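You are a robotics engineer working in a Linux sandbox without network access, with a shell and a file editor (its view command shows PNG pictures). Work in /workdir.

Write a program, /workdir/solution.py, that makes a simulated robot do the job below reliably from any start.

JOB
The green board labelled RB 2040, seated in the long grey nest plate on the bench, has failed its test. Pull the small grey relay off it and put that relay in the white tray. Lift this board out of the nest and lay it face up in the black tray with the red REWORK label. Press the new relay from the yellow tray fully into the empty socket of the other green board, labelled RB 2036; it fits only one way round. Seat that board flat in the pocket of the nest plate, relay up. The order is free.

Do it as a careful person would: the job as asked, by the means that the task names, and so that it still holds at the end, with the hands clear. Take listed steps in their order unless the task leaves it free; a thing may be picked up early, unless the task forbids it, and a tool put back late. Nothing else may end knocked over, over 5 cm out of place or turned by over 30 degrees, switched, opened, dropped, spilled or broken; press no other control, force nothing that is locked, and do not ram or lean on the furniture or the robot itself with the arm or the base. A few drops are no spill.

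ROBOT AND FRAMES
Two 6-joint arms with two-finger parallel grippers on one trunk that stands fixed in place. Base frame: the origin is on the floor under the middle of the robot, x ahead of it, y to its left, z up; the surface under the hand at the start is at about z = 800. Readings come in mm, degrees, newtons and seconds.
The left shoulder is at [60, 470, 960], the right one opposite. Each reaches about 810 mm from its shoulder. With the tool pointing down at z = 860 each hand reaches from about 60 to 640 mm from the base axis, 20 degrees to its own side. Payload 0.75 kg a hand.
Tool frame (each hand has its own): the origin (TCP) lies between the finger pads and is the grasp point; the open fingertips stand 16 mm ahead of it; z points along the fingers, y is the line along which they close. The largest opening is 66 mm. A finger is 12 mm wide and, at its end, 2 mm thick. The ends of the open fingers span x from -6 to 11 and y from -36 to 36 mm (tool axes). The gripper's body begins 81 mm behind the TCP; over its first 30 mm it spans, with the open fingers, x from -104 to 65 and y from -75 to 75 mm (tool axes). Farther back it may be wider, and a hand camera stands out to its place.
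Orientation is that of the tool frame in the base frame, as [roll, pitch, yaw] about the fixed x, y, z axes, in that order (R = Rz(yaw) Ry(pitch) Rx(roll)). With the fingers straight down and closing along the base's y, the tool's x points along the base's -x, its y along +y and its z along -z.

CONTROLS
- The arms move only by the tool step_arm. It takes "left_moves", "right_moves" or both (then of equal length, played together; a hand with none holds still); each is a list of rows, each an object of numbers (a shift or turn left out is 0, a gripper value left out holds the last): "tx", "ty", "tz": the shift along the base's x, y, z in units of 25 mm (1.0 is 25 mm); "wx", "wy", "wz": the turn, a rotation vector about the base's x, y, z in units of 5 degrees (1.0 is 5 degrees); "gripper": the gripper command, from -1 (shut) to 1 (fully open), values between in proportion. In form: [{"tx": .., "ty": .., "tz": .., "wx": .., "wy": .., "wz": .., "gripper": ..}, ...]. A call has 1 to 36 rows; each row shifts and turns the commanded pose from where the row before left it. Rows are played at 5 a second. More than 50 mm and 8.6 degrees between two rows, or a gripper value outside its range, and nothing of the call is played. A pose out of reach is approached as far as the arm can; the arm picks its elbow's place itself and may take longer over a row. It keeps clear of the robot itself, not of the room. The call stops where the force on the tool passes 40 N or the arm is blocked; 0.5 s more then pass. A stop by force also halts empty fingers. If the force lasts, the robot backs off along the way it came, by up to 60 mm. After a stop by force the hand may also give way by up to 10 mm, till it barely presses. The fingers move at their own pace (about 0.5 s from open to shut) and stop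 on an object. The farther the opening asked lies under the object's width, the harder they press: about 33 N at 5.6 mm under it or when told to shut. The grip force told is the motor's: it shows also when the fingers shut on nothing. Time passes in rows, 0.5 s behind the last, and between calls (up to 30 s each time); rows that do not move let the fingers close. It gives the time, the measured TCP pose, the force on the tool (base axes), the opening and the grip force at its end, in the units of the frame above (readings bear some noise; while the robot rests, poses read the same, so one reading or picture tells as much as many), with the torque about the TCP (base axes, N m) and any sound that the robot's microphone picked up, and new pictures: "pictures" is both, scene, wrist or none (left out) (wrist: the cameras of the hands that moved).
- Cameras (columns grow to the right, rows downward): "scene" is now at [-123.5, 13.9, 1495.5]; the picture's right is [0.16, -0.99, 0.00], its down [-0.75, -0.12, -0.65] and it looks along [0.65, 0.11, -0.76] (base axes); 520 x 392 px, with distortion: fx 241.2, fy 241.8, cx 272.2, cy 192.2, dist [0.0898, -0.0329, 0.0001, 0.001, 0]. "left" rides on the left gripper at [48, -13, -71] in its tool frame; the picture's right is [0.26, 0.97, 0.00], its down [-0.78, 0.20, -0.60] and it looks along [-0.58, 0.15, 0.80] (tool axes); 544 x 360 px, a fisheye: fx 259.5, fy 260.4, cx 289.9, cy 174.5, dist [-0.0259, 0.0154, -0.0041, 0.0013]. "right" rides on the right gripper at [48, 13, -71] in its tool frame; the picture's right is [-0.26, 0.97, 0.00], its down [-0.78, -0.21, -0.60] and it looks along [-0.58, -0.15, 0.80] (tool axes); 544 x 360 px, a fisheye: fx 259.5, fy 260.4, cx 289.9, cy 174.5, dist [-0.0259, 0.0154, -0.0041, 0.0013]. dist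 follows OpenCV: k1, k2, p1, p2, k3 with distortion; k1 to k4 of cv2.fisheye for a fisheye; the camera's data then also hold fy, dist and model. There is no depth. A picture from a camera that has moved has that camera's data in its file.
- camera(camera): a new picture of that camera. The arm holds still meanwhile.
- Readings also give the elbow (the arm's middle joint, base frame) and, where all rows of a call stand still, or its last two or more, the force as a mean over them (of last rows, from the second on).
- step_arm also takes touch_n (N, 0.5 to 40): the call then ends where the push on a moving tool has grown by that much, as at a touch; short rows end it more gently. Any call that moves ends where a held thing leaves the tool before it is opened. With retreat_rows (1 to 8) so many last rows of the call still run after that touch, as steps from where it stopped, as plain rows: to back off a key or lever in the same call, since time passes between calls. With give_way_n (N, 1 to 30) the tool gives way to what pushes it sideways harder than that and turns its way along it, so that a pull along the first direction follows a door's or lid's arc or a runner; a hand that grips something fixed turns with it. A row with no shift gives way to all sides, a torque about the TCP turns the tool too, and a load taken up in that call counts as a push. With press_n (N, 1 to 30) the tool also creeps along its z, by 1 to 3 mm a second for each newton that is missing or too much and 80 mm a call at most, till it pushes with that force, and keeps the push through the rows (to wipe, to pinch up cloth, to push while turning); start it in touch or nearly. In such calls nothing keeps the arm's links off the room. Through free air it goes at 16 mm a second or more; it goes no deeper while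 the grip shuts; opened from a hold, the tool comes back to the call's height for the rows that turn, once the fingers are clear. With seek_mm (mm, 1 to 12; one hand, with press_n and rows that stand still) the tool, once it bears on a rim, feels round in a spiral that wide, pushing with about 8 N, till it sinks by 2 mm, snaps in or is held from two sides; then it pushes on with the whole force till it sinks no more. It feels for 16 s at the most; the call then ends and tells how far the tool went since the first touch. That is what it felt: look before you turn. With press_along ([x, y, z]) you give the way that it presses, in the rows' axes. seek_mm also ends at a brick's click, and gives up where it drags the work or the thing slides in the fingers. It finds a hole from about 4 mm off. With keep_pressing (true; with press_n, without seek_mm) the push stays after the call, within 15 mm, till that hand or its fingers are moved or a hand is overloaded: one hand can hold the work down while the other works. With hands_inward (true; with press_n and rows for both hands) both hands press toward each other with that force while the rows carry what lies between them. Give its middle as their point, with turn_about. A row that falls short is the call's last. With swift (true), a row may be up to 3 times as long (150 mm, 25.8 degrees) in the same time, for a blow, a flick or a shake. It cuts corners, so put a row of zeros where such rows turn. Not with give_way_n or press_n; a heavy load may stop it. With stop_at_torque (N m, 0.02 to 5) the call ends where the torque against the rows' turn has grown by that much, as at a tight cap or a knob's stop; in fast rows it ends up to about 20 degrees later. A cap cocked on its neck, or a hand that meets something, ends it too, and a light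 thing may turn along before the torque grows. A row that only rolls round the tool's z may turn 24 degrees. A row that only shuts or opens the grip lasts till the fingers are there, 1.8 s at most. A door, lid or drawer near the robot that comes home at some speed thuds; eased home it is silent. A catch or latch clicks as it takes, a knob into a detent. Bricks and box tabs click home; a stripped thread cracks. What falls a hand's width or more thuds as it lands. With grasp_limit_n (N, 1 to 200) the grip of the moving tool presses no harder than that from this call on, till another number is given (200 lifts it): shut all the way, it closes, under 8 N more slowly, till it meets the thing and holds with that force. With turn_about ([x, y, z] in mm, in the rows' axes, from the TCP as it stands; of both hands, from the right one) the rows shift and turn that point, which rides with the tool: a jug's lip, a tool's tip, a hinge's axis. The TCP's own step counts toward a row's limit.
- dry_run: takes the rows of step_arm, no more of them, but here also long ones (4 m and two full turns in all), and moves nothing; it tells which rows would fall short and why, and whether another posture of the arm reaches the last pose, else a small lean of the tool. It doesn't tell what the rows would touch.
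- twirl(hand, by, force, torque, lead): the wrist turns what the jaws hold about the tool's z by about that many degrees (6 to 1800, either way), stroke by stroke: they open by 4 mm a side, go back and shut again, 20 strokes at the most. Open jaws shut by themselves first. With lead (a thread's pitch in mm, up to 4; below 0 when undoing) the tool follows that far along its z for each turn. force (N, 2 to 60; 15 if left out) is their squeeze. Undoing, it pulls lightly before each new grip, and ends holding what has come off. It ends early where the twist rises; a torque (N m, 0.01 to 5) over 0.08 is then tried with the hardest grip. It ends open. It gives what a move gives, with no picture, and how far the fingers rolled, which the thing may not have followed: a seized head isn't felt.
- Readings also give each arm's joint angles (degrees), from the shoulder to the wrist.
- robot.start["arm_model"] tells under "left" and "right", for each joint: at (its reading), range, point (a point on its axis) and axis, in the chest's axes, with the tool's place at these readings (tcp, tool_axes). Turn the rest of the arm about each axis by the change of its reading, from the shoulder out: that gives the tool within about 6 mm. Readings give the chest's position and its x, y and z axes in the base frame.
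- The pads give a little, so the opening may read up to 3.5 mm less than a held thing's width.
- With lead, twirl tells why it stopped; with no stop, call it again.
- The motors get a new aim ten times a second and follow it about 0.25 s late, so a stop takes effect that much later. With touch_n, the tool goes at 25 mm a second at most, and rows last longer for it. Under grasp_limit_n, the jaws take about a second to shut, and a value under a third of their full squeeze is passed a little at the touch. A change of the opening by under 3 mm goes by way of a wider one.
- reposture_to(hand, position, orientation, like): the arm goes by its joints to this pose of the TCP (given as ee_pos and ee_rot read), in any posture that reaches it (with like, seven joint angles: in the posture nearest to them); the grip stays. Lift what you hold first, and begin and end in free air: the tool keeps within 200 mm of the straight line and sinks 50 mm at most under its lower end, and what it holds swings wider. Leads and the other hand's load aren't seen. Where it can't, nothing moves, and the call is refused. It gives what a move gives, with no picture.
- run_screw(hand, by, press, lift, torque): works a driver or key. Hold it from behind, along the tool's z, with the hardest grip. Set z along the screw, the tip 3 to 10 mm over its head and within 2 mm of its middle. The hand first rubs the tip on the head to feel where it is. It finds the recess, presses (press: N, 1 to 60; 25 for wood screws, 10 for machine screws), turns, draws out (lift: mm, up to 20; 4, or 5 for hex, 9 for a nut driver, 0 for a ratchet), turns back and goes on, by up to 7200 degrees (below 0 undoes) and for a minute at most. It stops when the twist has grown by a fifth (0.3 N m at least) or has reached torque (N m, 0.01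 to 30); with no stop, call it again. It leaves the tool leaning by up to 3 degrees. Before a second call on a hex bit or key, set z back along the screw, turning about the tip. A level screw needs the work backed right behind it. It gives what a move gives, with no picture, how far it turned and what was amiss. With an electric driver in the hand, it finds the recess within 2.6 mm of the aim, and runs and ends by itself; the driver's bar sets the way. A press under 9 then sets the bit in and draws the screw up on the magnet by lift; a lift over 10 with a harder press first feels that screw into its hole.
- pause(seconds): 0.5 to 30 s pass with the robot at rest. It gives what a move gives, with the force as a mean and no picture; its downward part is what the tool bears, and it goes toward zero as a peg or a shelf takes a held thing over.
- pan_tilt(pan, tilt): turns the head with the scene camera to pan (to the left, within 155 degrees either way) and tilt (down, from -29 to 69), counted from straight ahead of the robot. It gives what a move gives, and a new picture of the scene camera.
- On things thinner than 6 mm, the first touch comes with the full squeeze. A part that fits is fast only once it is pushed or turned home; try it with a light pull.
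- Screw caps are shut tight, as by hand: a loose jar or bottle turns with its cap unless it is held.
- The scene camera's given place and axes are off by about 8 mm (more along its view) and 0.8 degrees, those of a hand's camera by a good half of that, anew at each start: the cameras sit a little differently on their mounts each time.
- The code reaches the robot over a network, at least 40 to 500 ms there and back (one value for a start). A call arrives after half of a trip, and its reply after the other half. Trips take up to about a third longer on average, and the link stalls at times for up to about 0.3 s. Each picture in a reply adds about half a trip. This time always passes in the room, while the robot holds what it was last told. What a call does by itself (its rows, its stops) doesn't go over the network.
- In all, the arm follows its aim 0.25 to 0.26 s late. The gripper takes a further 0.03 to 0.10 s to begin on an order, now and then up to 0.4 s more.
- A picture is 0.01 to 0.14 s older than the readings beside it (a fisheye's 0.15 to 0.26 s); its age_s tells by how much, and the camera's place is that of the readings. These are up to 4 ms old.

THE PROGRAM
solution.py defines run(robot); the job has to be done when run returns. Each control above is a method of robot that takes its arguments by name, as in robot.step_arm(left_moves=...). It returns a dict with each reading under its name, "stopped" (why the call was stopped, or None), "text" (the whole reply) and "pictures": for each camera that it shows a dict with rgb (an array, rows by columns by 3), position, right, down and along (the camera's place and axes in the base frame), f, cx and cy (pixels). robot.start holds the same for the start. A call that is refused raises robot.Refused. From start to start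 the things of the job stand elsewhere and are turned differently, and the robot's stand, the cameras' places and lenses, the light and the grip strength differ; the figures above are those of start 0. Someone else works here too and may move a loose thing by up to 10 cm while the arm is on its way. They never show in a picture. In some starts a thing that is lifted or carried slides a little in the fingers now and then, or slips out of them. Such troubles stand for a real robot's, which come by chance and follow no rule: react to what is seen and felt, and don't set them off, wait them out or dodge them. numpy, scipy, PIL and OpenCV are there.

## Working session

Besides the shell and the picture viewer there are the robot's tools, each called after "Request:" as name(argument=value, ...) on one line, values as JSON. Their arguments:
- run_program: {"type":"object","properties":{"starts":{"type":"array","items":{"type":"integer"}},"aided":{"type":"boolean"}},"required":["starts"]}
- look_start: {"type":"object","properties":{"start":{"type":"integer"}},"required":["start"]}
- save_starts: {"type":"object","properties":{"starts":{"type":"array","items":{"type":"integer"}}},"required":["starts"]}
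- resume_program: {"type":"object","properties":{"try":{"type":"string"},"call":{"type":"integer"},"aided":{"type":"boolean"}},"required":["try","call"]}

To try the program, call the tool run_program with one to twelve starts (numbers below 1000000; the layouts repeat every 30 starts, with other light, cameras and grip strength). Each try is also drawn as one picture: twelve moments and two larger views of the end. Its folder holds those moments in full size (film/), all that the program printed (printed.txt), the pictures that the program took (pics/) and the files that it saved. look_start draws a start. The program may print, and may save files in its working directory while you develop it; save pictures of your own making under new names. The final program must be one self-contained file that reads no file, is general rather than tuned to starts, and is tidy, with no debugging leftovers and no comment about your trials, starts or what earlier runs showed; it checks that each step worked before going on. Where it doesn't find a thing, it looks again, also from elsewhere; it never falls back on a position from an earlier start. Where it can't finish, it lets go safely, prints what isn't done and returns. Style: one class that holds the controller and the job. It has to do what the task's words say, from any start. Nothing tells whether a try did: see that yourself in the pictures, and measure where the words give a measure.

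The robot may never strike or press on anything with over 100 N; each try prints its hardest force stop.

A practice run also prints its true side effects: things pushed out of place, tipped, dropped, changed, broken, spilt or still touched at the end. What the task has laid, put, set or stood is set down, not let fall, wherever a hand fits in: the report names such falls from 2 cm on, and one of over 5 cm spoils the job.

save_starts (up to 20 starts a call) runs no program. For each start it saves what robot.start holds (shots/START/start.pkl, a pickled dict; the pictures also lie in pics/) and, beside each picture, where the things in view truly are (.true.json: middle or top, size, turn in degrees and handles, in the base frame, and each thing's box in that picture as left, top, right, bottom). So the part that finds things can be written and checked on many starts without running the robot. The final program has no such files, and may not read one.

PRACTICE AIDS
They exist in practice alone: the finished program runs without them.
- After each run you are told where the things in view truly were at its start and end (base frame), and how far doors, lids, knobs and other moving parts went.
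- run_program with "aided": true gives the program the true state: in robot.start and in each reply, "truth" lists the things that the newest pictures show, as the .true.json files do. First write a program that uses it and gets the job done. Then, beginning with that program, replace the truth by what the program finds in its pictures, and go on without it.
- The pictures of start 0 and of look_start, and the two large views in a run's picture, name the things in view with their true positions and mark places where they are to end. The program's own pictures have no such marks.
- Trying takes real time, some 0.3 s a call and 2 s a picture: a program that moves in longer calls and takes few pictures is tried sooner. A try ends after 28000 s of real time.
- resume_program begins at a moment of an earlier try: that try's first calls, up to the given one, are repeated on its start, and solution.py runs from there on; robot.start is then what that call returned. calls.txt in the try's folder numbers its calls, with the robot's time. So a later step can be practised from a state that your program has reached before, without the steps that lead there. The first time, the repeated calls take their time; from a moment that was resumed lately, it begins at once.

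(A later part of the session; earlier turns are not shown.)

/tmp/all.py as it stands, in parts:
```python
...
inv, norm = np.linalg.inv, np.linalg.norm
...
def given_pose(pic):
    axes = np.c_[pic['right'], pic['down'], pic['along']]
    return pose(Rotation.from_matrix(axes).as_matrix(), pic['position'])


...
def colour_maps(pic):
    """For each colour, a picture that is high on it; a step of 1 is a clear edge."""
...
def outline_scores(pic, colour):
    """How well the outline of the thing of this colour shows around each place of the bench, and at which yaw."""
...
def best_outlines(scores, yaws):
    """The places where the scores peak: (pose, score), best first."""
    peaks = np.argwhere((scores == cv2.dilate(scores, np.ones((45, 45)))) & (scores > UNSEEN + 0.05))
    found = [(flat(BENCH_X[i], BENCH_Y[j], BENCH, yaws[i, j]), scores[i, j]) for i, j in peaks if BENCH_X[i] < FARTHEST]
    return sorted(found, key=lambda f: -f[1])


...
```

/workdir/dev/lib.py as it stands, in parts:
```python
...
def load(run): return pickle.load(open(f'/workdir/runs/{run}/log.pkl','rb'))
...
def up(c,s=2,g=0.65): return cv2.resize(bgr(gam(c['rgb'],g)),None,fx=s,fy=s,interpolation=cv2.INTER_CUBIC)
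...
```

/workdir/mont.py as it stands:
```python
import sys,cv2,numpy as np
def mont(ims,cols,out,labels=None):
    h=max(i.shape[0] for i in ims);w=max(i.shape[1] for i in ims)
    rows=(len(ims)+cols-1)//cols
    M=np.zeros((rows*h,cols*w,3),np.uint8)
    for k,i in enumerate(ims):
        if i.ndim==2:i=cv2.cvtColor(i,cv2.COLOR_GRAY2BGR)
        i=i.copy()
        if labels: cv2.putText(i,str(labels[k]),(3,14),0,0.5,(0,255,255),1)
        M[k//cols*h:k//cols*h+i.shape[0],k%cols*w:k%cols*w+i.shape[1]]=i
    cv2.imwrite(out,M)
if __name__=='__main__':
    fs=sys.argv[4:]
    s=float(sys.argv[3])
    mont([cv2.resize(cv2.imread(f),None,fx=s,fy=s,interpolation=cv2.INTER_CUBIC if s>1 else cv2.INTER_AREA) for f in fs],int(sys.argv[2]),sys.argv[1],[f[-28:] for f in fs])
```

View /workdir/view/a.png

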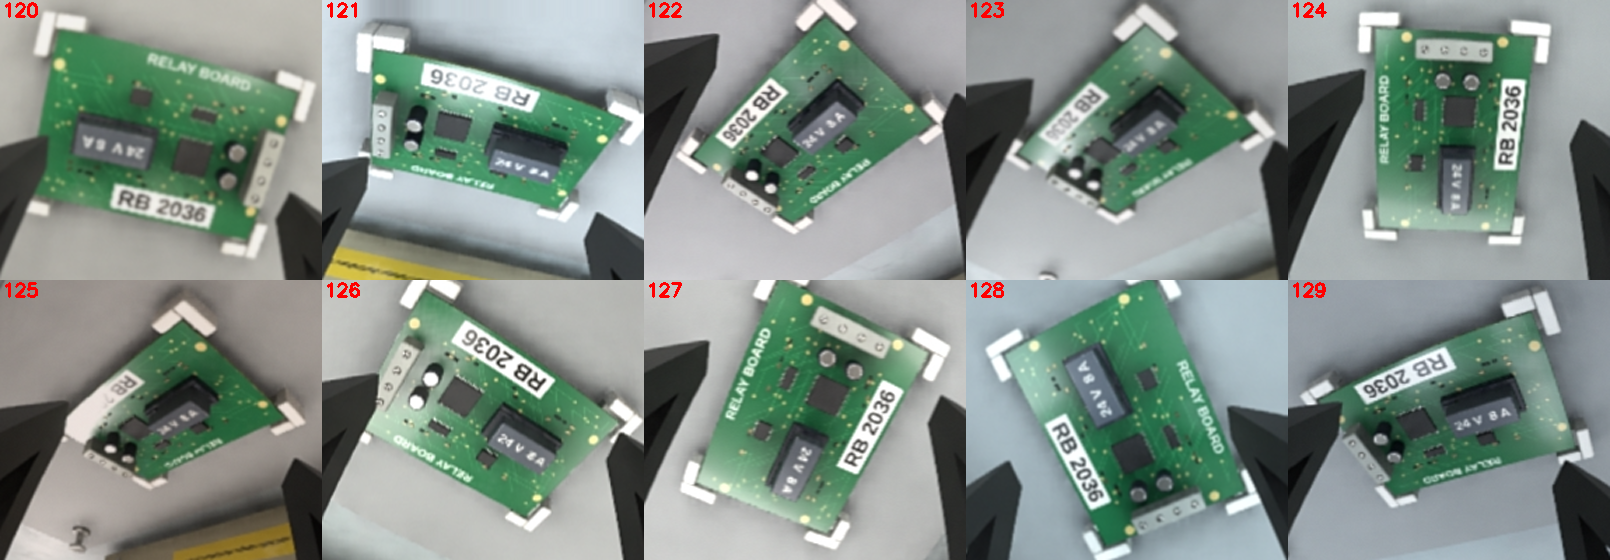

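Request:
run_program(starts=[130,131,132,133,134,135,136,137,138,139])

```text
start 130: the program ran to its end; ended at 416 s after 161 calls; force stops 0; side effects: none; picture: runs/049_start130/film.png
truly, at the start (base frame, mm): relay board middle [500.0, 129.0, 816.0], turned 90.0 degrees; plug-in relay middle [496.0, 147.0, 820.0], turned 90.0 degrees; weighing tray middle [296.0, 128.0, 817.0], turned 170.0 degrees; rework tray top [330.0, -91.0, 804.0], turned 90.0 degrees; empty-socket board middle [263.0, 380.0, 806.0], turned -89.0 degrees; grey nest pocket top [500.0, 129.0, 809.0], turned 90.0 degrees; rework tray middle [330.0, -91.0, 811.0], turned 90.0 degrees; nest plate middle [500.0, 99.0, 812.0], turned 90.0 degrees; plug-in relay middle [445.0, 384.0, 810.0], turned 90.0 degrees; relay tray middle [430.0, 409.0, 809.0], turned 90.0 degrees; start button middle [555.0, 547.0, 860.0], slid to -0.0 (shut 0.0, open 4.0); reset button middle [555.0, 605.0, 860.0], slid to -0.0 (shut 0.0, open 4.0); emergency stop button middle [620.0, 555.0, 878.0], slid to 0.0 (shut 0.0, open 8.0)
truly, at the end (base frame, mm): relay board middle [330.0, -93.0, 810.0], turned 91.0 degrees; plug-in relay middle [300.0, 127.0, 810.0], turned 82.0 degrees; weighing tray middle [296.0, 128.0, 817.0], turned 170.0 degrees; rework tray top [330.0, -91.0, 804.0], turned 90.0 degrees; empty-socket board middle [500.0, 129.0, 816.0], turned 90.0 degrees; grey nest pocket top [500.0, 129.0, 809.0], turned 90.0 degrees; relay tray middle [430.0, 409.0, 809.0], turned 90.0 degrees; lid valve lever middle [552.0, -445.0, 896.0], turned to -25.0 degrees (shut -25.0, open 25.0); start button middle [555.0, 547.0, 860.0], slid to -0.0 (shut 0.0, open 4.0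); reset button middle [555.0, 605.0, 860.0], slid to -0.0 (shut 0.0, open 4.0); emergency stop button middle [620.0, 555.0, 878.0], slid to 0.0 (shut 0.0, open 8.0); rework tray middle [330.0, -91.0, 811.0], turned 90.0 degrees; tool drawer middle [408.0, -410.0, 617.0], slid to 0.0 (shut 0.0, open 380.0); mode dial middle [580.0, 680.0, 864.0], turned to 0.0 degrees (shut 0.0, open 120.0); plug-in relay middle [496.0, 147.0, 820.0], turned 90.0 degrees
truly, parts that move: start button slides from 0 (shut) to 4 (open) mm: -0 at the start, -0 to -0 on the way, -0 at the end; reset button slides from 0 (shut) to 4 (open) mm: -0 at the start, -0 to -0 on the way, -0 at the end; emergency stop button slides from 0 (shut) to 8 (open) mm: 0 at the start, 0 to 0 on the way, 0 at the end; mode dial turns from 0 (shut) to 120 (open) degrees: 0 at the start, 0 to 0 on the way, 0 at the end; lid valve lever turns from -25 (shut) to 25 (open) degrees: -25 at the start, -25 to -25 on the way, -25 at the end; tool drawer slides from 0 (shut) to 380 (open) mm: 0 at the start, 0 to 0 on the way, 0 at the end; acrylic lid turns from 0 (shut) to 80 (open) degrees: -0 at the start, -0 to -0 on the way, -0 at the end; outer clamp bar turns from 0 (shut) to 88 (open) degrees: 0 at the start, 0 to 0 on the way, 0 at the end
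Done: putting the old relay in the white tray
Done: laying board RB 2040 in the black tray
Done: pressing the new relay into board RB 2036
Done: seating board RB 2036 in the nest

start 131: the program ran to its end; ended at 559 s after 188 calls; force stops 0; side effects: none; picture: runs/049_start131/film.png
truly, at the start (base frame, mm): relay board middle [500.0, -128.0, 816.0], turned 90.0 degrees; plug-in relay middle [496.0, -110.0, 820.0], turned 90.0 degrees; weighing tray middle [283.0, -71.0, 817.0], turned 91.0 degrees; rework tray top [330.0, -348.0, 804.0], turned 90.0 degrees; empty-socket board middle [273.0, 79.0, 806.0], turned 45.0 degrees; grey nest pocket top [500.0, -128.0, 809.0], turned 90.0 degrees; plug-in relay middle [445.0, 127.0, 810.0], turned 90.0 degrees; relay tray middle [430.0, 152.0, 809.0], turned 90.0 degrees; lid valve lever middle [552.0, -495.0, 896.0], turned to -25.0 degrees (shut -25.0, open 25.0); rework tray middle [330.0, -348.0, 811.0], turned 90.0 degrees; nest plate middle [500.0, -158.0, 812.0], turned 90.0 degrees; tool drawer middle [408.0, -460.0, 617.0], slid to 0.0 (shut 0.0, open 380.0)
truly, at the end (base frame, mm): relay board middle [322.0, -357.0, 810.0], turned -90.0 degrees; plug-in relay middle [280.0, -97.0, 810.0], turned 179.0 degrees; weighing tray middle [283.0, -71.0, 817.0], turned 91.0 degrees; rework tray top [330.0, -348.0, 804.0], turned 90.0 degrees; empty-socket board middle [501.0, -128.0, 816.0], turned 90.0 degrees; grey nest pocket top [500.0, -128.0, 809.0], turned 90.0 degrees; rework tray middle [330.0, -348.0, 811.0], turned 90.0 degrees; lid valve lever middle [552.0, -495.0, 896.0], turned to -25.0 degrees (shut -25.0, open 25.0); start button middle [555.0, 497.0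, 860.0], slid to -0.0 (shut 0.0, open 4.0); reset button middle [555.0, 555.0, 860.0], slid to -0.0 (shut 0.0, open 4.0); emergency stop button middle [620.0, 505.0, 878.0], slid to 0.0 (shut 0.0, open 8.0); mode dial middle [580.0, 630.0, 864.0], turned to 0.0 degrees (shut 0.0, open 120.0); relay tray middle [430.0, 152.0, 809.0], turned 90.0 degrees; tool drawer middle [408.0, -460.0, 617.0], slid to 0.0 (shut 0.0, open 380.0); tester power switch middle [580.0, 698.0, 864.0], turned to 60.0 degrees (shut 0.0, open 60.0); nest plate middle [500.0, -158.0, 812.0], turned 90.0 degrees
truly, parts that move: lid valve lever turns from -25 (shut) to 25 (open) degrees: -25 at the start, -25 to -25 on the way, -25 at the end; tool drawer slides from 0 (shut) to 380 (open) mm: 0 at the start, 0 to 0 on the way, 0 at the end; emergency stop button slides from 0 (shut) to 8 (open) mm: 0 at the start, 0 to 0 on the way, 0 at the end; start button slides from 0 (shut) to 4 (open) mm: -0 at the start, -0 to -0 on the way, -0 at the end; reset button slides from 0 (shut) to 4 (open) mm: -0 at the start, -0 to -0 on the way, -0 at the end; mode dial turns from 0 (shut) to 120 (open) degrees: 0 at the start, 0 to 0 on the way, 0 at the end; tester power switch turns from 0 (shut) to 60 (open) degrees: 60 at the start, 60 to 60 on the way, 60 at the end; acrylic lid turns from 0 (shut) to 80 (open) degrees: -0 at the start, -0 to -0 on the way, -0 at the end
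Done: putting the old relay in the white tray
Done: laying board RB 2040 in the black tray
Done: pressing the new relay into board RB 2036
Done: seating board RB 2036 in the nest

start 132: the program ran to its end; ended at 522 s after 165 calls; force stops 0; side effects: none; picture: runs/049_start132/film.png
truly, at the start (base frame, mm): relay board middle [500.0, 111.0, 816.0], turned 90.0 degrees; plug-in relay middle [496.0, 129.0, 820.0], turned 90.0 degrees; weighing tray middle [286.0, 112.0, 817.0], turned 89.0 degrees; rework tray top [330.0, -109.0, 804.0], turned 90.0 degrees; empty-socket board middle [290.0, 265.0, 806.0], turned -119.0 degrees; grey nest pocket top [500.0, 111.0, 809.0], turned 90.0 degrees; rework tray middle [330.0, -109.0, 811.0], turned 90.0 degrees; plug-in relay middle [445.0, 366.0, 810.0], turned 90.0 degrees; relay tray middle [430.0, 391.0, 809.0], turned 90.0 degrees; nest plate middle [500.0, 81.0, 812.0], turned 90.0 degrees; start button middle [555.0, 547.0, 860.0], slid to -0.0 (shut 0.0, open 4.0)
truly, at the end (base frame, mm): relay board middle [330.0, -87.0, 810.0], turned 91.0 degrees; plug-in relay middle [299.0, 111.0, 810.0], turned 90.0 degrees; weighing tray middle [286.0, 112.0, 817.0], turned 89.0 degrees; rework tray top [330.0, -109.0, 804.0], turned 90.0 degrees; empty-socket board middle [501.0, 110.0, 816.0], turned 90.0 degrees; grey nest pocket top [500.0, 111.0, 809.0], turned 90.0 degrees; relay tray middle [430.0, 391.0, 809.0], turned 90.0 degrees; lid valve lever middle [552.0, -445.0, 896.0], turned to -25.0 degrees (shut -25.0, open 25.0); start button middle [555.0, 547.0, 860.0], slid to -0.0 (shut 0.0, open 4.0); reset button middle [555.0, 605.0, 860.0], slid to -0.0 (shut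 0.0, open 4.0); emergency stop button middle [620.0, 555.0, 878.0], slid to 0.0 (shut 0.0, open 8.0); rework tray middle [330.0, -109.0, 811.0], turned 90.0 degrees; mode dial middle [580.0, 680.0, 864.0], turned to 0.0 degrees (shut 0.0, open 120.0); tool drawer middle [408.0, -410.0, 617.0], slid to 0.0 (shut 0.0, open 380.0); plug-in relay middle [497.0, 128.0, 820.0], turned 90.0 degrees
truly, parts that move: start button slides from 0 (shut) to 4 (open) mm: -0 at the start, -0 to -0 on the way, -0 at the end; reset button slides from 0 (shut) to 4 (open) mm: -0 at the start, -0 to -0 on the way, -0 at the end; emergency stop button slides from 0 (shut) to 8 (open) mm: 0 at the start, 0 to 0 on the way, 0 at the end; mode dial turns from 0 (shut) to 120 (open) degrees: 0 at the start, 0 to 0 on the way, 0 at the end; lid valve lever turns from -25 (shut) to 25 (open) degrees: -25 at the start, -25 to -25 on the way, -25 at the end; tool drawer slides from 0 (shut) to 380 (open) mm: 0 at the start, 0 to 0 on the way, 0 at the end; acrylic lid turns from 0 (shut) to 80 (open) degrees: -0 at the start, -0 to -0 on the way, -0 at the end; outer clamp bar turns from 0 (shut) to 88 (open) degrees: 0 at the start, 0 to 0 on the way, 0 at the end
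Done: putting the old relay in the white tray
Done: laying board RB 2040 in the black tray
Done: pressing the new relay into board RB 2036
Done: seating board RB 2036 in the nest

start 133: the program ran to its end; ended at 475 s after 170 calls; force stops 0; side effects: none; picture: runs/049_start133/film.png
truly, at the start (base frame, mm): relay board middle [550.0, 135.0, 816.0], turned 90.0 degrees; plug-in relay middle [546.0, 153.0, 820.0], turned 90.0 degrees; weighing tray middle [370.0, 135.0, 817.0], turned 90.0 degrees; rework tray top [380.0, -85.0, 804.0], turned 90.0 degrees; empty-socket board middle [354.0, 273.0, 806.0], turned -28.0 degrees; grey nest pocket top [550.0, 135.0, 809.0], turned 90.0 degrees; plug-in relay middle [495.0, 390.0, 810.0], turned 90.0 degrees; relay tray middle [480.0, 415.0, 809.0], turned 90.0 degrees; rework tray middle [380.0, -85.0, 811.0], turned 90.0 degrees; start button middle [605.0, 547.0, 860.0], slid to -0.0 (shut 0.0, open 4.0); reset button middle [605.0, 605.0, 860.0], slid to -0.0 (shut 0.0, open 4.0); emergency stop button middle [670.0, 555.0, 878.0], slid to 0.0 (shut 0.0, open 8.0); nest plate middle [550.0, 105.0, 812.0], turned 90.0 degrees; mode dial middle [630.0, 680.0, 864.0], turned to 0.0 degrees (shut 0.0, open 120.0)
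truly, at the end (base frame, mm): relay board middle [369.0, -44.0, 810.0], turned 92.0 degrees; plug-in relay middle [364.0, 115.0, 810.0], turned 90.0 degrees; weighing tray middle [370.0, 135.0, 817.0], turned 90.0 degrees; rework tray top [380.0, -85.0, 804.0], turned 90.0 degrees; empty-socket board middle [551.0, 136.0, 816.0], turned 90.0 degrees; grey nest pocket top [550.0, 135.0, 809.0], turned 90.0 degrees; relay tray middle [480.0, 415.0, 809.0], turned 90.0 degrees; lid valve lever middle [602.0, -445.0, 896.0], turned to -25.0 degrees (shut -25.0, open 25.0); start button middle [605.0, 547.0, 860.0], slid to -0.0 (shut 0.0, open 4.0); reset button middle [605.0, 605.0, 860.0], slid to -0.0 (shut 0.0, open 4.0); rework tray middle [380.0, -85.0, 811.0], turned 90.0 degrees
truly, parts that move: start button slides from 0 (shut) to 4 (open) mm: -0 at the start, -0 to -0 on the way, -0 at the end; reset button slides from 0 (shut) to 4 (open) mm: -0 at the start, -0 to -0 on the way, -0 at the end; emergency stop button slides from 0 (shut) to 8 (open) mm: 0 at the start, 0 to 0 on the way, 0 at the end; mode dial turns from 0 (shut) to 120 (open) degrees: 0 at the start, 0 to 0 on the way, 0 at the end; lid valve lever turns from -25 (shut) to 25 (open) degrees: -25 at the start, -25 to -25 on the way, -25 at the end; acrylic lid turns from 0 (shut) to 80 (open) degrees: -0 at the start, -0 to -0 on the way, -0 at the end; outer clamp bar turns from 0 (shut) to 88 (open) degrees: 0 at the start, 0 to 0 on the way, 0 at the end; outer toggle clamp turns from 0 (shut) to 58 (open) degrees: -0 at the start, -0 to -0 on the way, -0 at the end
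Done: putting the old relay in the white tray
Done: laying board RB 2040 in the black tray
Done: pressing the new relay into board RB 2036
Done: seating board RB 2036 in the nest

start 134: the program ran to its end; ended at 551 s after 184 calls; force stops 0; side effects: none; picture: runs/049_start134/film.png
truly, at the start (base frame, mm): relay board middle [500.0, 101.0, 816.0], turned 90.0 degrees; plug-in relay middle [496.0, 119.0, 820.0], turned 90.0 degrees; weighing tray middle [315.0, 96.0, 817.0], turned -178.0 degrees; rework tray top [283.0, -189.0, 804.0], turned -92.0 degrees; empty-socket board middle [274.0, 246.0, 806.0], turned 131.0 degrees; grey nest pocket top [500.0, 101.0, 809.0], turned 90.0 degrees; plug-in relay middle [445.0, 356.0, 810.0], turned 90.0 degrees; relay tray middle [430.0, 381.0, 809.0], turned 90.0 degrees; rework tray middle [283.0, -189.0, 811.0], turned -92.0 degrees; start button middle [555.0, 497.0, 860.0], slid to -0.0 (shut 0.0, open 4.0); nest plate middle [500.0, 71.0, 812.0], turned 90.0 degrees; emergency stop button middle [620.0, 505.0, 878.0], slid to 0.0 (shut 0.0, open 8.0); reset button middle [555.0, 555.0, 860.0], slid to -0.0 (shut 0.0, open 4.0); mode dial middle [580.0, 630.0, 864.0], turned to 0.0 degrees (shut 0.0, open 120.0)
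truly, at the end (base frame, mm): relay board middle [285.0, -192.0, 810.0], turned 91.0 degrees; plug-in relay middle [326.0, 66.0, 810.0], turned -180.0 degrees; weighing tray middle [302.0, 69.0, 817.0], turned -178.0 degrees; rework tray top [283.0, -189.0, 804.0], turned -92.0 degrees; empty-socket board middle [500.0, 102.0, 816.0], turned 90.0 degrees; grey nest pocket top [500.0, 101.0, 809.0], turned 90.0 degrees; relay tray middle [430.0, 381.0, 809.0], turned 90.0 degrees; lid valve lever middle [552.0, -495.0, 896.0], turned to -25.0 degrees (shut -25.0, open 25.0); start button middle [555.0, 497.0, 860.0], slid to -0.0 (shut 0.0, open 4.0); rework tray middle [283.0, -189.0, 811.0], turned -92.0 degrees; reset button middle [555.0, 555.0, 860.0], slid to -0.0 (shut 0.0, open 4.0); emergency stop button middle [620.0, 505.0, 878.0], slid to 0.0 (shut 0.0, open 8.0); mode dial middle [580.0, 630.0, 864.0], turned to 0.0 degrees (shut 0.0, open 120.0); tool drawer middle [408.0, -460.0, 617.0], slid to 0.0 (shut 0.0, open 380.0); tester power switch middle [580.0, 698.0, 864.0], turned to 60.0 degrees (shut 0.0, open 60.0)
truly, parts that move: start button slides from 0 (shut) to 4 (open) mm: -0 at the start, -0 to -0 on the way, -0 at the end; emergency stop button slides from 0 (shut) to 8 (open) mm: 0 at the start, 0 to 0 on the way, 0 at the end; reset button slides from 0 (shut) to 4 (open) mm: -0 at the start, -0 to -0 on the way, -0 at the end; mode dial turns from 0 (shut) to 120 (open) degrees: 0 at the start, 0 to 0 on the way, 0 at the end; tester power switch turns from 0 (shut) to 60 (open) degrees: 60 at the start, 60 to 60 on the way, 60 at the end; lid valve lever turns from -25 (shut) to 25 (open) degrees: -25 at the start, -25 to -25 on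 the way, -25 at the end; tool drawer slides from 0 (shut) to 380 (open) mm: 0 at the start, 0 to 0 on the way, 0 at the end; acrylic lid turns from 0 (shut) to 80 (open) degrees: -0 at the start, -0 to -0 on the way, -0 at the end
Done: putting the old relay in the white tray
Done: laying board RB 2040 in the black tray
Done: pressing the new relay into board RB 2036
Done: seating board RB 2036 in the nest

start 135: the program ran to its end; ended at 546 s after 190 calls; force stops 0; side effects: none; picture: runs/049_start135/film.png
truly, at the start (base frame, mm): relay board middle [500.0, -161.0, 816.0], turned 90.0 degrees; plug-in relay middle [496.0, -143.0, 820.0], turned 90.0 degrees; weighing tray middle [317.0, -123.0, 817.0], turned -91.0 degrees; rework tray top [330.0, -381.0, 804.0], turned 90.0 degrees; empty-socket board middle [300.0, 41.0, 806.0], turned -74.0 degrees; grey nest pocket top [500.0, -161.0, 809.0], turned 90.0 degrees; plug-in relay middle [445.0, 94.0, 810.0], turned 90.0 degrees; relay tray middle [430.0, 119.0, 809.0], turned 90.0 degrees; rework tray middle [330.0, -381.0, 811.0], turned 90.0 degrees; lid valve lever middle [552.0, -495.0, 896.0], turned to -25.0 degrees (shut -25.0, open 25.0); nest plate middle [500.0, -191.0, 812.0], turned 90.0 degrees
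truly, at the end (base frame, mm): relay board middle [324.0, -388.0, 810.0], turned -90.0 degrees; plug-in relay middle [319.0, -111.0, 810.0], turned -180.0 degrees; weighing tray middle [317.0, -123.0, 817.0], turned -91.0 degrees; rework tray top [330.0, -381.0, 804.0], turned 90.0 degrees; empty-socket board middle [499.0, -162.0, 816.0], turned 90.0 degrees; grey nest pocket top [500.0, -161.0, 809.0], turned 90.0 degrees; rework tray middle [330.0, -381.0, 811.0], turned 90.0 degrees; lid valve lever middle [552.0, -495.0, 896.0], turned to -25.0 degrees (shut -25.0, open 25.0); start button middle [555.0, 497.0, 860.0], slid to -0.0 (shut 0.0, open 4.0); reset button middle [555.0, 555.0, 860.0], slid to -0.0 (shut 0.0, open 4.0); emergency stop button middle [620.0, 505.0, 878.0], slid to 0.0 (shut 0.0, open 8.0); mode dial middle [580.0, 630.0, 864.0], turned to 0.0 degrees (shut 0.0, open 120.0); nest plate middle [500.0, -191.0, 812.0], turned 90.0 degrees; tester power switch middle [580.0, 698.0, 864.0], turned to 60.0 degrees (shut 0.0, open 60.0); tool drawer middle [408.0, -460.0, 617.0], slid to 0.0 (shut 0.0, open 380.0); relay tray middle [430.0, 119.0, 809.0], turned 90.0 degrees
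truly, parts that move: lid valve lever turns from -25 (shut) to 25 (open) degrees: -25 at the start, -25 to -25 on the way, -25 at the end; start button slides from 0 (shut) to 4 (open) mm: -0 at the start, -0 to -0 on the way, -0 at the end; reset button slides from 0 (shut) to 4 (open) mm: -0 at the start, -0 to -0 on the way, -0 at the end; emergency stop button slides from 0 (shut) to 8 (open) mm: 0 at the start, 0 to 0 on the way, 0 at the end; tool drawer slides from 0 (shut) to 380 (open) mm: 0 at the start, 0 to 0 on the way, 0 at the end; mode dial turns from 0 (shut) to 120 (open) degrees: 0 at the start, 0 to 0 on the way, 0 at the end; tester power switch turns from 0 (shut) to 60 (open) degrees: 60 at the start, 60 to 60 on the way, 60 at the end; acrylic lid turns from 0 (shut) to 80 (open) degrees: -0 at the start, -0 to -0 on the way, -0 at the end
Done: putting the old relay in the white tray
Done: laying board RB 2040 in the black tray
Done: pressing the new relay into board RB 2036
Done: seating board RB 2036 in the nest

start 136: the program ran to its end; ended at 539 s after 193 calls; force stops 0; side effects: none; picture: runs/049_start136/film.png
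truly, at the start (base frame, mm): relay board middle [500.0, 24.0, 816.0], turned 90.0 degrees; plug-in relay middle [496.0, 42.0, 820.0], turned 90.0 degrees; weighing tray middle [320.0, 24.0, 817.0], turned 90.0 degrees; rework tray top [299.0, -237.0, 804.0], turned -93.0 degrees; empty-socket board middle [295.0, 278.0, 806.0], turned 1.0 degrees; grey nest pocket top [500.0, 24.0, 809.0], turned 90.0 degrees; plug-in relay middle [445.0, 279.0, 810.0], turned 90.0 degrees; relay tray middle [430.0, 304.0, 809.0], turned 90.0 degrees; rework tray middle [299.0, -237.0, 811.0], turned -93.0 degrees; nest plate middle [500.0, -6.0, 812.0], turned 90.0 degrees; start button middle [555.0, 447.0, 860.0], slid to -0.0 (shut 0.0, open 4.0); emergency stop button middle [620.0, 455.0, 878.0], slid to 0.0 (shut 0.0, open 8.0); reset button middle [555.0, 505.0, 860.0], slid to -0.0 (shut 0.0, open 4.0)
truly, at the end (base frame, mm): relay board middle [307.0, -236.0, 810.0], turned 83.0 degrees; plug-in relay middle [300.0, 67.0, 810.0], turned 92.0 degrees; weighing tray middle [292.0, 71.0, 817.0], turned 90.0 degrees; rework tray top [299.0, -237.0, 804.0], turned -93.0 degrees; empty-socket board middle [501.0, 23.0, 816.0], turned 90.0 degrees; grey nest pocket top [500.0, 24.0, 809.0], turned 90.0 degrees; rework tray middle [299.0, -237.0, 811.0], turned -93.0 degrees; relay tray middle [430.0, 304.0, 809.0], turned 90.0 degrees; lid valve lever middle [552.0, -545.0, 896.0], turned to -25.0 degrees (shut -25.0, open 25.0); start button middle [555.0, 447.0, 860.0], slid to -0.0 (shut 0.0, open 4.0); reset button middle [555.0, 505.0, 860.0], slid to -0.0 (shut 0.0, open 4.0); mode dial middle [580.0, 580.0, 864.0], turned to 0.0 degrees (shut 0.0, open 120.0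); emergency stop button middle [620.0, 455.0, 878.0], slid to 0.0 (shut 0.0, open 8.0); tester power switch middle [580.0, 648.0, 864.0], turned to 60.0 degrees (shut 0.0, open 60.0); tool drawer middle [408.0, -510.0, 617.0], slid to 0.0 (shut 0.0, open 380.0)
truly, parts that move: start button slides from 0 (shut) to 4 (open) mm: -0 at the start, -0 to -0 on the way, -0 at the end; emergency stop button slides from 0 (shut) to 8 (open) mm: 0 at the start, 0 to 0 on the way, 0 at the end; reset button slides from 0 (shut) to 4 (open) mm: -0 at the start, -0 to -0 on the way, -0 at the end; mode dial turns from 0 (shut) to 120 (open) degrees: 0 at the start, 0 to 0 on the way, 0 at the end; tester power switch turns from 0 (shut) to 60 (open) degrees: 60 at the start, 60 to 60 on the way, 60 at the end; tool drawer slides from 0 (shut) to 380 (open) mm: 0 at the start, 0 to 0 on the way, 0 at the end; lid valve lever turns from -25 (shut) to 25 (open) degrees: -25 at the start, -25 to -25 on the way, -25 at the end; acrylic lid turns from 0 (shut) to 80 (open) degrees: -0 at the start, -0 to -0 on the way, -0 at the end
Trouble: board RB 2036 slipped out of the left hand
Done: putting the old relay in the white tray
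Done: laying board RB 2040 in the black tray
Done: pressing the new relay into board RB 2036
Done: seating board RB 2036 in the nest

start 137: the program ran to its end; ended at 654 s after 206 calls; force stops 0; side effects: none; picture: runs/049_start137/film.png
truly, at the start (base frame, mm): relay board middle [500.0, -114.0, 816.0], turned 90.0 degrees; plug-in relay middle [496.0, -96.0, 820.0], turned 90.0 degrees; weighing tray middle [313.0, -92.0, 817.0], turned -79.0 degrees; rework tray top [330.0, -334.0, 804.0], turned 90.0 degrees; empty-socket board middle [274.0, 150.0, 806.0], turned 48.0 degrees; grey nest pocket top [500.0, -114.0, 809.0], turned 90.0 degrees; plug-in relay middle [445.0, 141.0, 810.0], turned 90.0 degrees; relay tray middle [430.0, 166.0, 809.0], turned 90.0 degrees; rework tray middle [330.0, -334.0, 811.0], turned 90.0 degrees; nest plate middle [500.0, -144.0, 812.0], turned 90.0 degrees; lid valve lever middle [552.0, -445.0, 896.0], turned to -25.0 degrees (shut -25.0, open 25.0)
truly, at the end (base frame, mm): relay board middle [332.0, -332.0, 810.0], turned -90.0 degrees; plug-in relay middle [321.0, -96.0, 810.0], turned -167.0 degrees; weighing tray middle [313.0, -91.0, 817.0], turned -79.0 degrees; rework tray top [330.0, -334.0, 804.0], turned 90.0 degrees; empty-socket board middle [500.0, -112.0, 816.0], turned 90.0 degrees; grey nest pocket top [500.0, -114.0, 809.0], turned 90.0 degrees; rework tray middle [330.0, -334.0, 811.0], turned 90.0 degrees; lid valve lever middle [552.0, -445.0, 896.0], turned to -25.0 degrees (shut -25.0, open 25.0); relay tray middle [430.0, 166.0, 809.0], turned 90.0 degrees; emergency stop button middle [620.0, 555.0, 878.0], slid to 0.0 (shut 0.0, open 8.0); mode dial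 middle [580.0, 680.0, 864.0], turned to 0.0 degrees (shut 0.0, open 120.0); tool drawer middle [408.0, -410.0, 617.0], slid to 0.0 (shut 0.0, open 380.0)
truly, parts that move: lid valve lever turns from -25 (shut) to 25 (open) degrees: -25 at the start, -25 to -25 on the way, -25 at the end; emergency stop button slides from 0 (shut) to 8 (open) mm: 0 at the start, 0 to 0 on the way, 0 at the end; tool drawer slides from 0 (shut) to 380 (open) mm: 0 at the start, 0 to 0 on the way, 0 at the end; mode dial turns from 0 (shut) to 120 (open) degrees: 0 at the start, 0 to 0 on the way, 0 at the end; acrylic lid turns from 0 (shut) to 80 (open) degrees: -0 at the start, -0 to -0 on the way, -0 at the end; inner clamp bar turns from 0 (shut) to 88 (open) degrees: 0 at the start, 0 to 0 on the way, 0 at the end; inner toggle clamp turns from 0 (shut) to 58 (open) degrees: -0 at the start, -0 to -0 on the way, -0 at the end; grey nest probes slides from 0 (shut) to 2 (open) mm: -0 at the start, -0 to -0 on the way, -0 at the end
Done: putting the old relay in the white tray
Done: laying board RB 2040 in the black tray
Done: pressing the new relay into board RB 2036
Done: seating board RB 2036 in the nest

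start 138: the program ran to its end; ended at 530 s after 191 calls; force stops 0; side effects: none; picture: runs/049_start138/film.png
truly, at the start (base frame, mm): relay board middle [500.0, 108.0, 816.0], turned 90.0 degrees; plug-in relay middle [496.0, 126.0, 820.0], turned 90.0 degrees; weighing tray middle [295.0, 118.0, 817.0], turned -164.0 degrees; rework tray top [330.0, -112.0, 804.0], turned 90.0 degrees; empty-socket board middle [272.0, 280.0, 806.0], turned -106.0 degrees; grey nest pocket top [500.0, 108.0, 809.0], turned 90.0 degrees; plug-in relay middle [445.0, 363.0, 810.0], turned 90.0 degrees; relay tray middle [430.0, 388.0, 809.0], turned 90.0 degrees; rework tray middle [330.0, -112.0, 811.0], turned 90.0 degrees; start button middle [555.0, 547.0, 860.0], slid to -0.0 (shut 0.0, open 4.0); emergency stop button middle [620.0, 555.0, 878.0], slid to 0.0 (shut 0.0, open 8.0); nest plate middle [500.0, 78.0, 812.0], turned 90.0 degrees; mode dial middle [580.0, 680.0, 864.0], turned to 0.0 degrees (shut 0.0, open 120.0); outer toggle clamp middle [835.0, 295.0, 952.0], turned to -0.0 degrees (shut 0.0, open 58.0); outer clamp bar middle [824.0, 267.0, 917.0], turned to 0.0 degrees (shut 0.0, open 88.0); tester power switch middle [580.0, 748.0, 864.0], turned to 60.0 degrees (shut 0.0, open 60.0)
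truly, at the end (base frame, mm): relay board middle [325.0, -94.0, 810.0], turned -90.0 degrees; plug-in relay middle [294.0, 102.0, 810.0], turned -105.0 degrees; weighing tray middle [295.0, 118.0, 817.0], turned -164.0 degrees; rework tray top [330.0, -112.0, 804.0], turned 90.0 degrees; empty-socket board middle [498.0, 107.0, 816.0], turned 90.0 degrees; grey nest pocket top [499.0, 109.0, 809.0], turned 90.0 degrees; relay tray middle [430.0, 388.0, 809.0], turned 90.0 degrees; lid valve lever middle [552.0, -445.0, 896.0], turned to -25.0 degrees (shut -25.0, open 25.0); emergency stop button middle [620.0, 555.0, 878.0], slid to 0.0 (shut 0.0, open 8.0); rework tray middle [330.0, -112.0, 811.0], turned 90.0 degrees; mode dial middle [580.0, 680.0, 864.0], turned to 0.0 degrees (shut 0.0, open 120.0); tool drawer middle [408.0, -410.0, 617.0], slid to 0.0 (shut 0.0, open 380.0); plug-in relay middle [494.0, 125.0, 820.0], turned 91.0 degrees
truly, parts that move: start button slides from 0 (shut) to 4 (open) mm: -0 at the start, -0 to -0 on the way, -0 at the end; emergency stop button slides from 0 (shut) to 8 (open) mm: 0 at the start, 0 to 0 on the way, 0 at the end; mode dial turns from 0 (shut) to 120 (open) degrees: 0 at the start, 0 to 0 on the way, 0 at the end; outer toggle clamp turns from 0 (shut) to 58 (open) degrees: -0 at the start, -0 to -0 on the way, -0 at the end; outer clamp bar turns from 0 (shut) to 88 (open) degrees: 0 at the start, 0 to 0 on the way, 0 at the end; tester power switch turns from 0 (shut) to 60 (open) degrees: 60 at the start, 60 to 60 on the way, 60 at the end; lid valve lever turns from -25 (shut) to 25 (open) degrees: -25 at the start, -25 to -25 on the way, -25 at the end; tool drawer slides from 0 (shut) to 380 (open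) mm: 0 at the start, 0 to 0 on the way, 0 at the end
Trouble: board RB 2040 slipped out of the left hand
Done: putting the old relay in the white tray
Done: laying board RB 2040 in the black tray
Done: pressing the new relay into board RB 2036
Done: seating board RB 2036 in the nest

start 139: the program ran to its end; ended at 522 s after 185 calls; force stops 0; side effects: none; picture: runs/049_start139/film.png
truly, at the start (base frame, mm): relay board middle [500.0, -180.0, 816.0], turned 90.0 degrees; plug-in relay middle [496.0, -162.0, 820.0], turned 90.0 degrees; weighing tray middle [303.0, -167.0, 817.0], turned -6.0 degrees; rework tray top [287.0, -403.0, 804.0], turned -88.0 degrees; empty-socket board middle [295.0, 42.0, 806.0], turned 141.0 degrees; grey nest pocket top [500.0, -180.0, 809.0], turned 90.0 degrees; plug-in relay middle [445.0, 75.0, 810.0], turned 90.0 degrees; relay tray middle [430.0, 100.0, 809.0], turned 90.0 degrees; rework tray middle [287.0, -403.0, 811.0], turned -88.0 degrees; nest plate middle [500.0, -210.0, 812.0], turned 90.0 degrees; lid valve lever middle [552.0, -545.0, 896.0], turned to -25.0 degrees (shut -25.0, open 25.0)
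truly, at the end (base frame, mm): relay board middle [285.0, -414.0, 810.0], turned -90.0 degrees; plug-in relay middle [308.0, -158.0, 810.0], turned -171.0 degrees; weighing tray middle [304.0, -165.0, 817.0], turned -6.0 degrees; rework tray top [287.0, -403.0, 804.0], turned -88.0 degrees; empty-socket board middle [501.0, -179.0, 816.0], turned 90.0 degrees; grey nest pocket top [500.0, -180.0, 809.0], turned 90.0 degrees; rework tray middle [287.0, -403.0, 811.0], turned -88.0 degrees; start button middle [555.0, 447.0, 860.0], slid to -0.0 (shut 0.0, open 4.0); lid valve lever middle [552.0, -545.0, 896.0], turned to -25.0 degrees (shut -25.0, open 25.0); reset button middle [555.0, 505.0, 860.0], slid to -0.0 (shut 0.0, open 4.0); mode dial middle [580.0, 580.0, 864.0], turned to 0.0 degrees (shut 0.0, open 120.0); emergency stop button middle [620.0, 455.0, 878.0], slid to 0.0 (shut 0.0, open 8.0); nest plate middle [500.0, -210.0, 812.0], turned 90.0 degrees; tester power switch middle [580.0, 648.0, 864.0], turned to 60.0 degrees (shut 0.0, open 60.0); grey nest probes middle [498.0, -180.0, 808.0], slid to -0.0 (shut 0.0, open 2.0); plug-in relay middle [497.0, -161.0, 820.0], turned 89.0 degrees
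truly, parts that move: lid valve lever turns from -25 (shut) to 25 (open) degrees: -25 at the start, -25 to -25 on the way, -25 at the end; start button slides from 0 (shut) to 4 (open) mm: -0 at the start, -0 to -0 on the way, -0 at the end; tool drawer slides from 0 (shut) to 380 (open) mm: 0 at the start, 0 to 0 on the way, 0 at the end; reset button slides from 0 (shut) to 4 (open) mm: -0 at the start, -0 to -0 on the way, -0 at the end; mode dial turns from 0 (shut) to 120 (open) degrees: 0 at the start, 0 to 0 on the way, 0 at the end; emergency stop button slides from 0 (shut) to 8 (open) mm: 0 at the start, 0 to 0 on the way, 0 at the end; tester power switch turns from 0 (shut) to 60 (open) degrees: 60 at the start, 60 to 60 on the way, 60 at the end; acrylic lid turns from 0 (shut) to 80 (open) degrees: -0 at the start, -0 to -0 on the way, -0 at the end
Done: putting the old relay in the white tray
Done: laying board RB 2040 in the black tray
Done: pressing the new relay into board RB 2036
Done: seating board RB 2036 in the nest
```

```bash
cd /workdir/dev; python t_end.py 049; cp ../view/a.png ../view/end049.png; cat > t_tray.py <<'E'
from lib import *
from PIL import Image
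ims=[]
for run in sys.argv[1:]:
    prev=None;out=[]
    for f in sorted(glob.glob(f'../runs/{run}/pics/*scene.png'))[:]:
        c=json.load(open(f[:-4]+'.json'));c={k:np.array(v) if isinstance(v,list) else v for k,v in c.items()};c['rgb']=np.array(Image.open(f).convert('RGB'));c.setdefault('f',c.get('fx'))
        c['pose']=given_pose(c);c['open']=np.ones(c['rgb'].shape[:2],np.float32);c['colours']=colour_maps(c)
        b=best_outlines(*outline_scores(c,'white'));k=os.path.basename(f)[:3]
        if not b or k=='000': continue
        p=b[0][0][:2,3];out.append(f'{k}:{p[0]:.0f},{p[1]:.0f}');im=cv2.resize(up(c,1),None,fx=.75,fy=.75);cv2.putText(im,run[-3:]+' '+k,(2,14),0,.5,(0,255,255))
        if prev is not None and norm(p-prev[0])>15: ims+=[prev[1],im]
        prev=p,im
    print(run,*out)
cv2.imwrite('/workdir/view/a.png',np.hstack(ims[:4]))
E
python t_tray.py 049_start134 049_start136; head -5 ../runs/049_start136/calls.txt | cut -c1-200
```

```text
start130 0.18(0.98) 0.65(0.98) 0.20(0.98)
start131 -0.31(0.94) 0.19(0.97) 0.44(0.99)
start132 0.46(0.98) 1.38(0.99) 0.06(0.98)
start133 0.11(0.98) 0.13(0.99) -0.29(0.99)
start134 0.41(0.99) 0.69(0.98) 0.07(0.99)
start135 0.14(0.97) 0.17(0.94) 0.18(0.98)
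start136 0.03(0.98) 0.09(0.98) -0.05(0.94)
start137 -0.18(0.98) 0.09(0.98) 0.30(0.98)
start138 0.60(0.99) 0.04(0.98) 0.52(0.98)
start139 -0.25(0.96) 0.03(0.98) 0.30(0.99)
049_start134 004:302,90 020:290,62 036:288,65 093:580,525 106:290,62 123:290,62 134:290,62 155:290,62 181:290,62 199:288,62 220:290,62
049_start136 004:315,18 017:288,62 041:288,62 090:288,62 102:288,62 111:288,62 136:288,62 165:288,62 184:288,62 209:285,62 228:288,62
1 4.6 s step_arm
2 10.8 s step_arm
3 10.8 s camera
4 15.3 s step_arm
5 15.4 s camera
```

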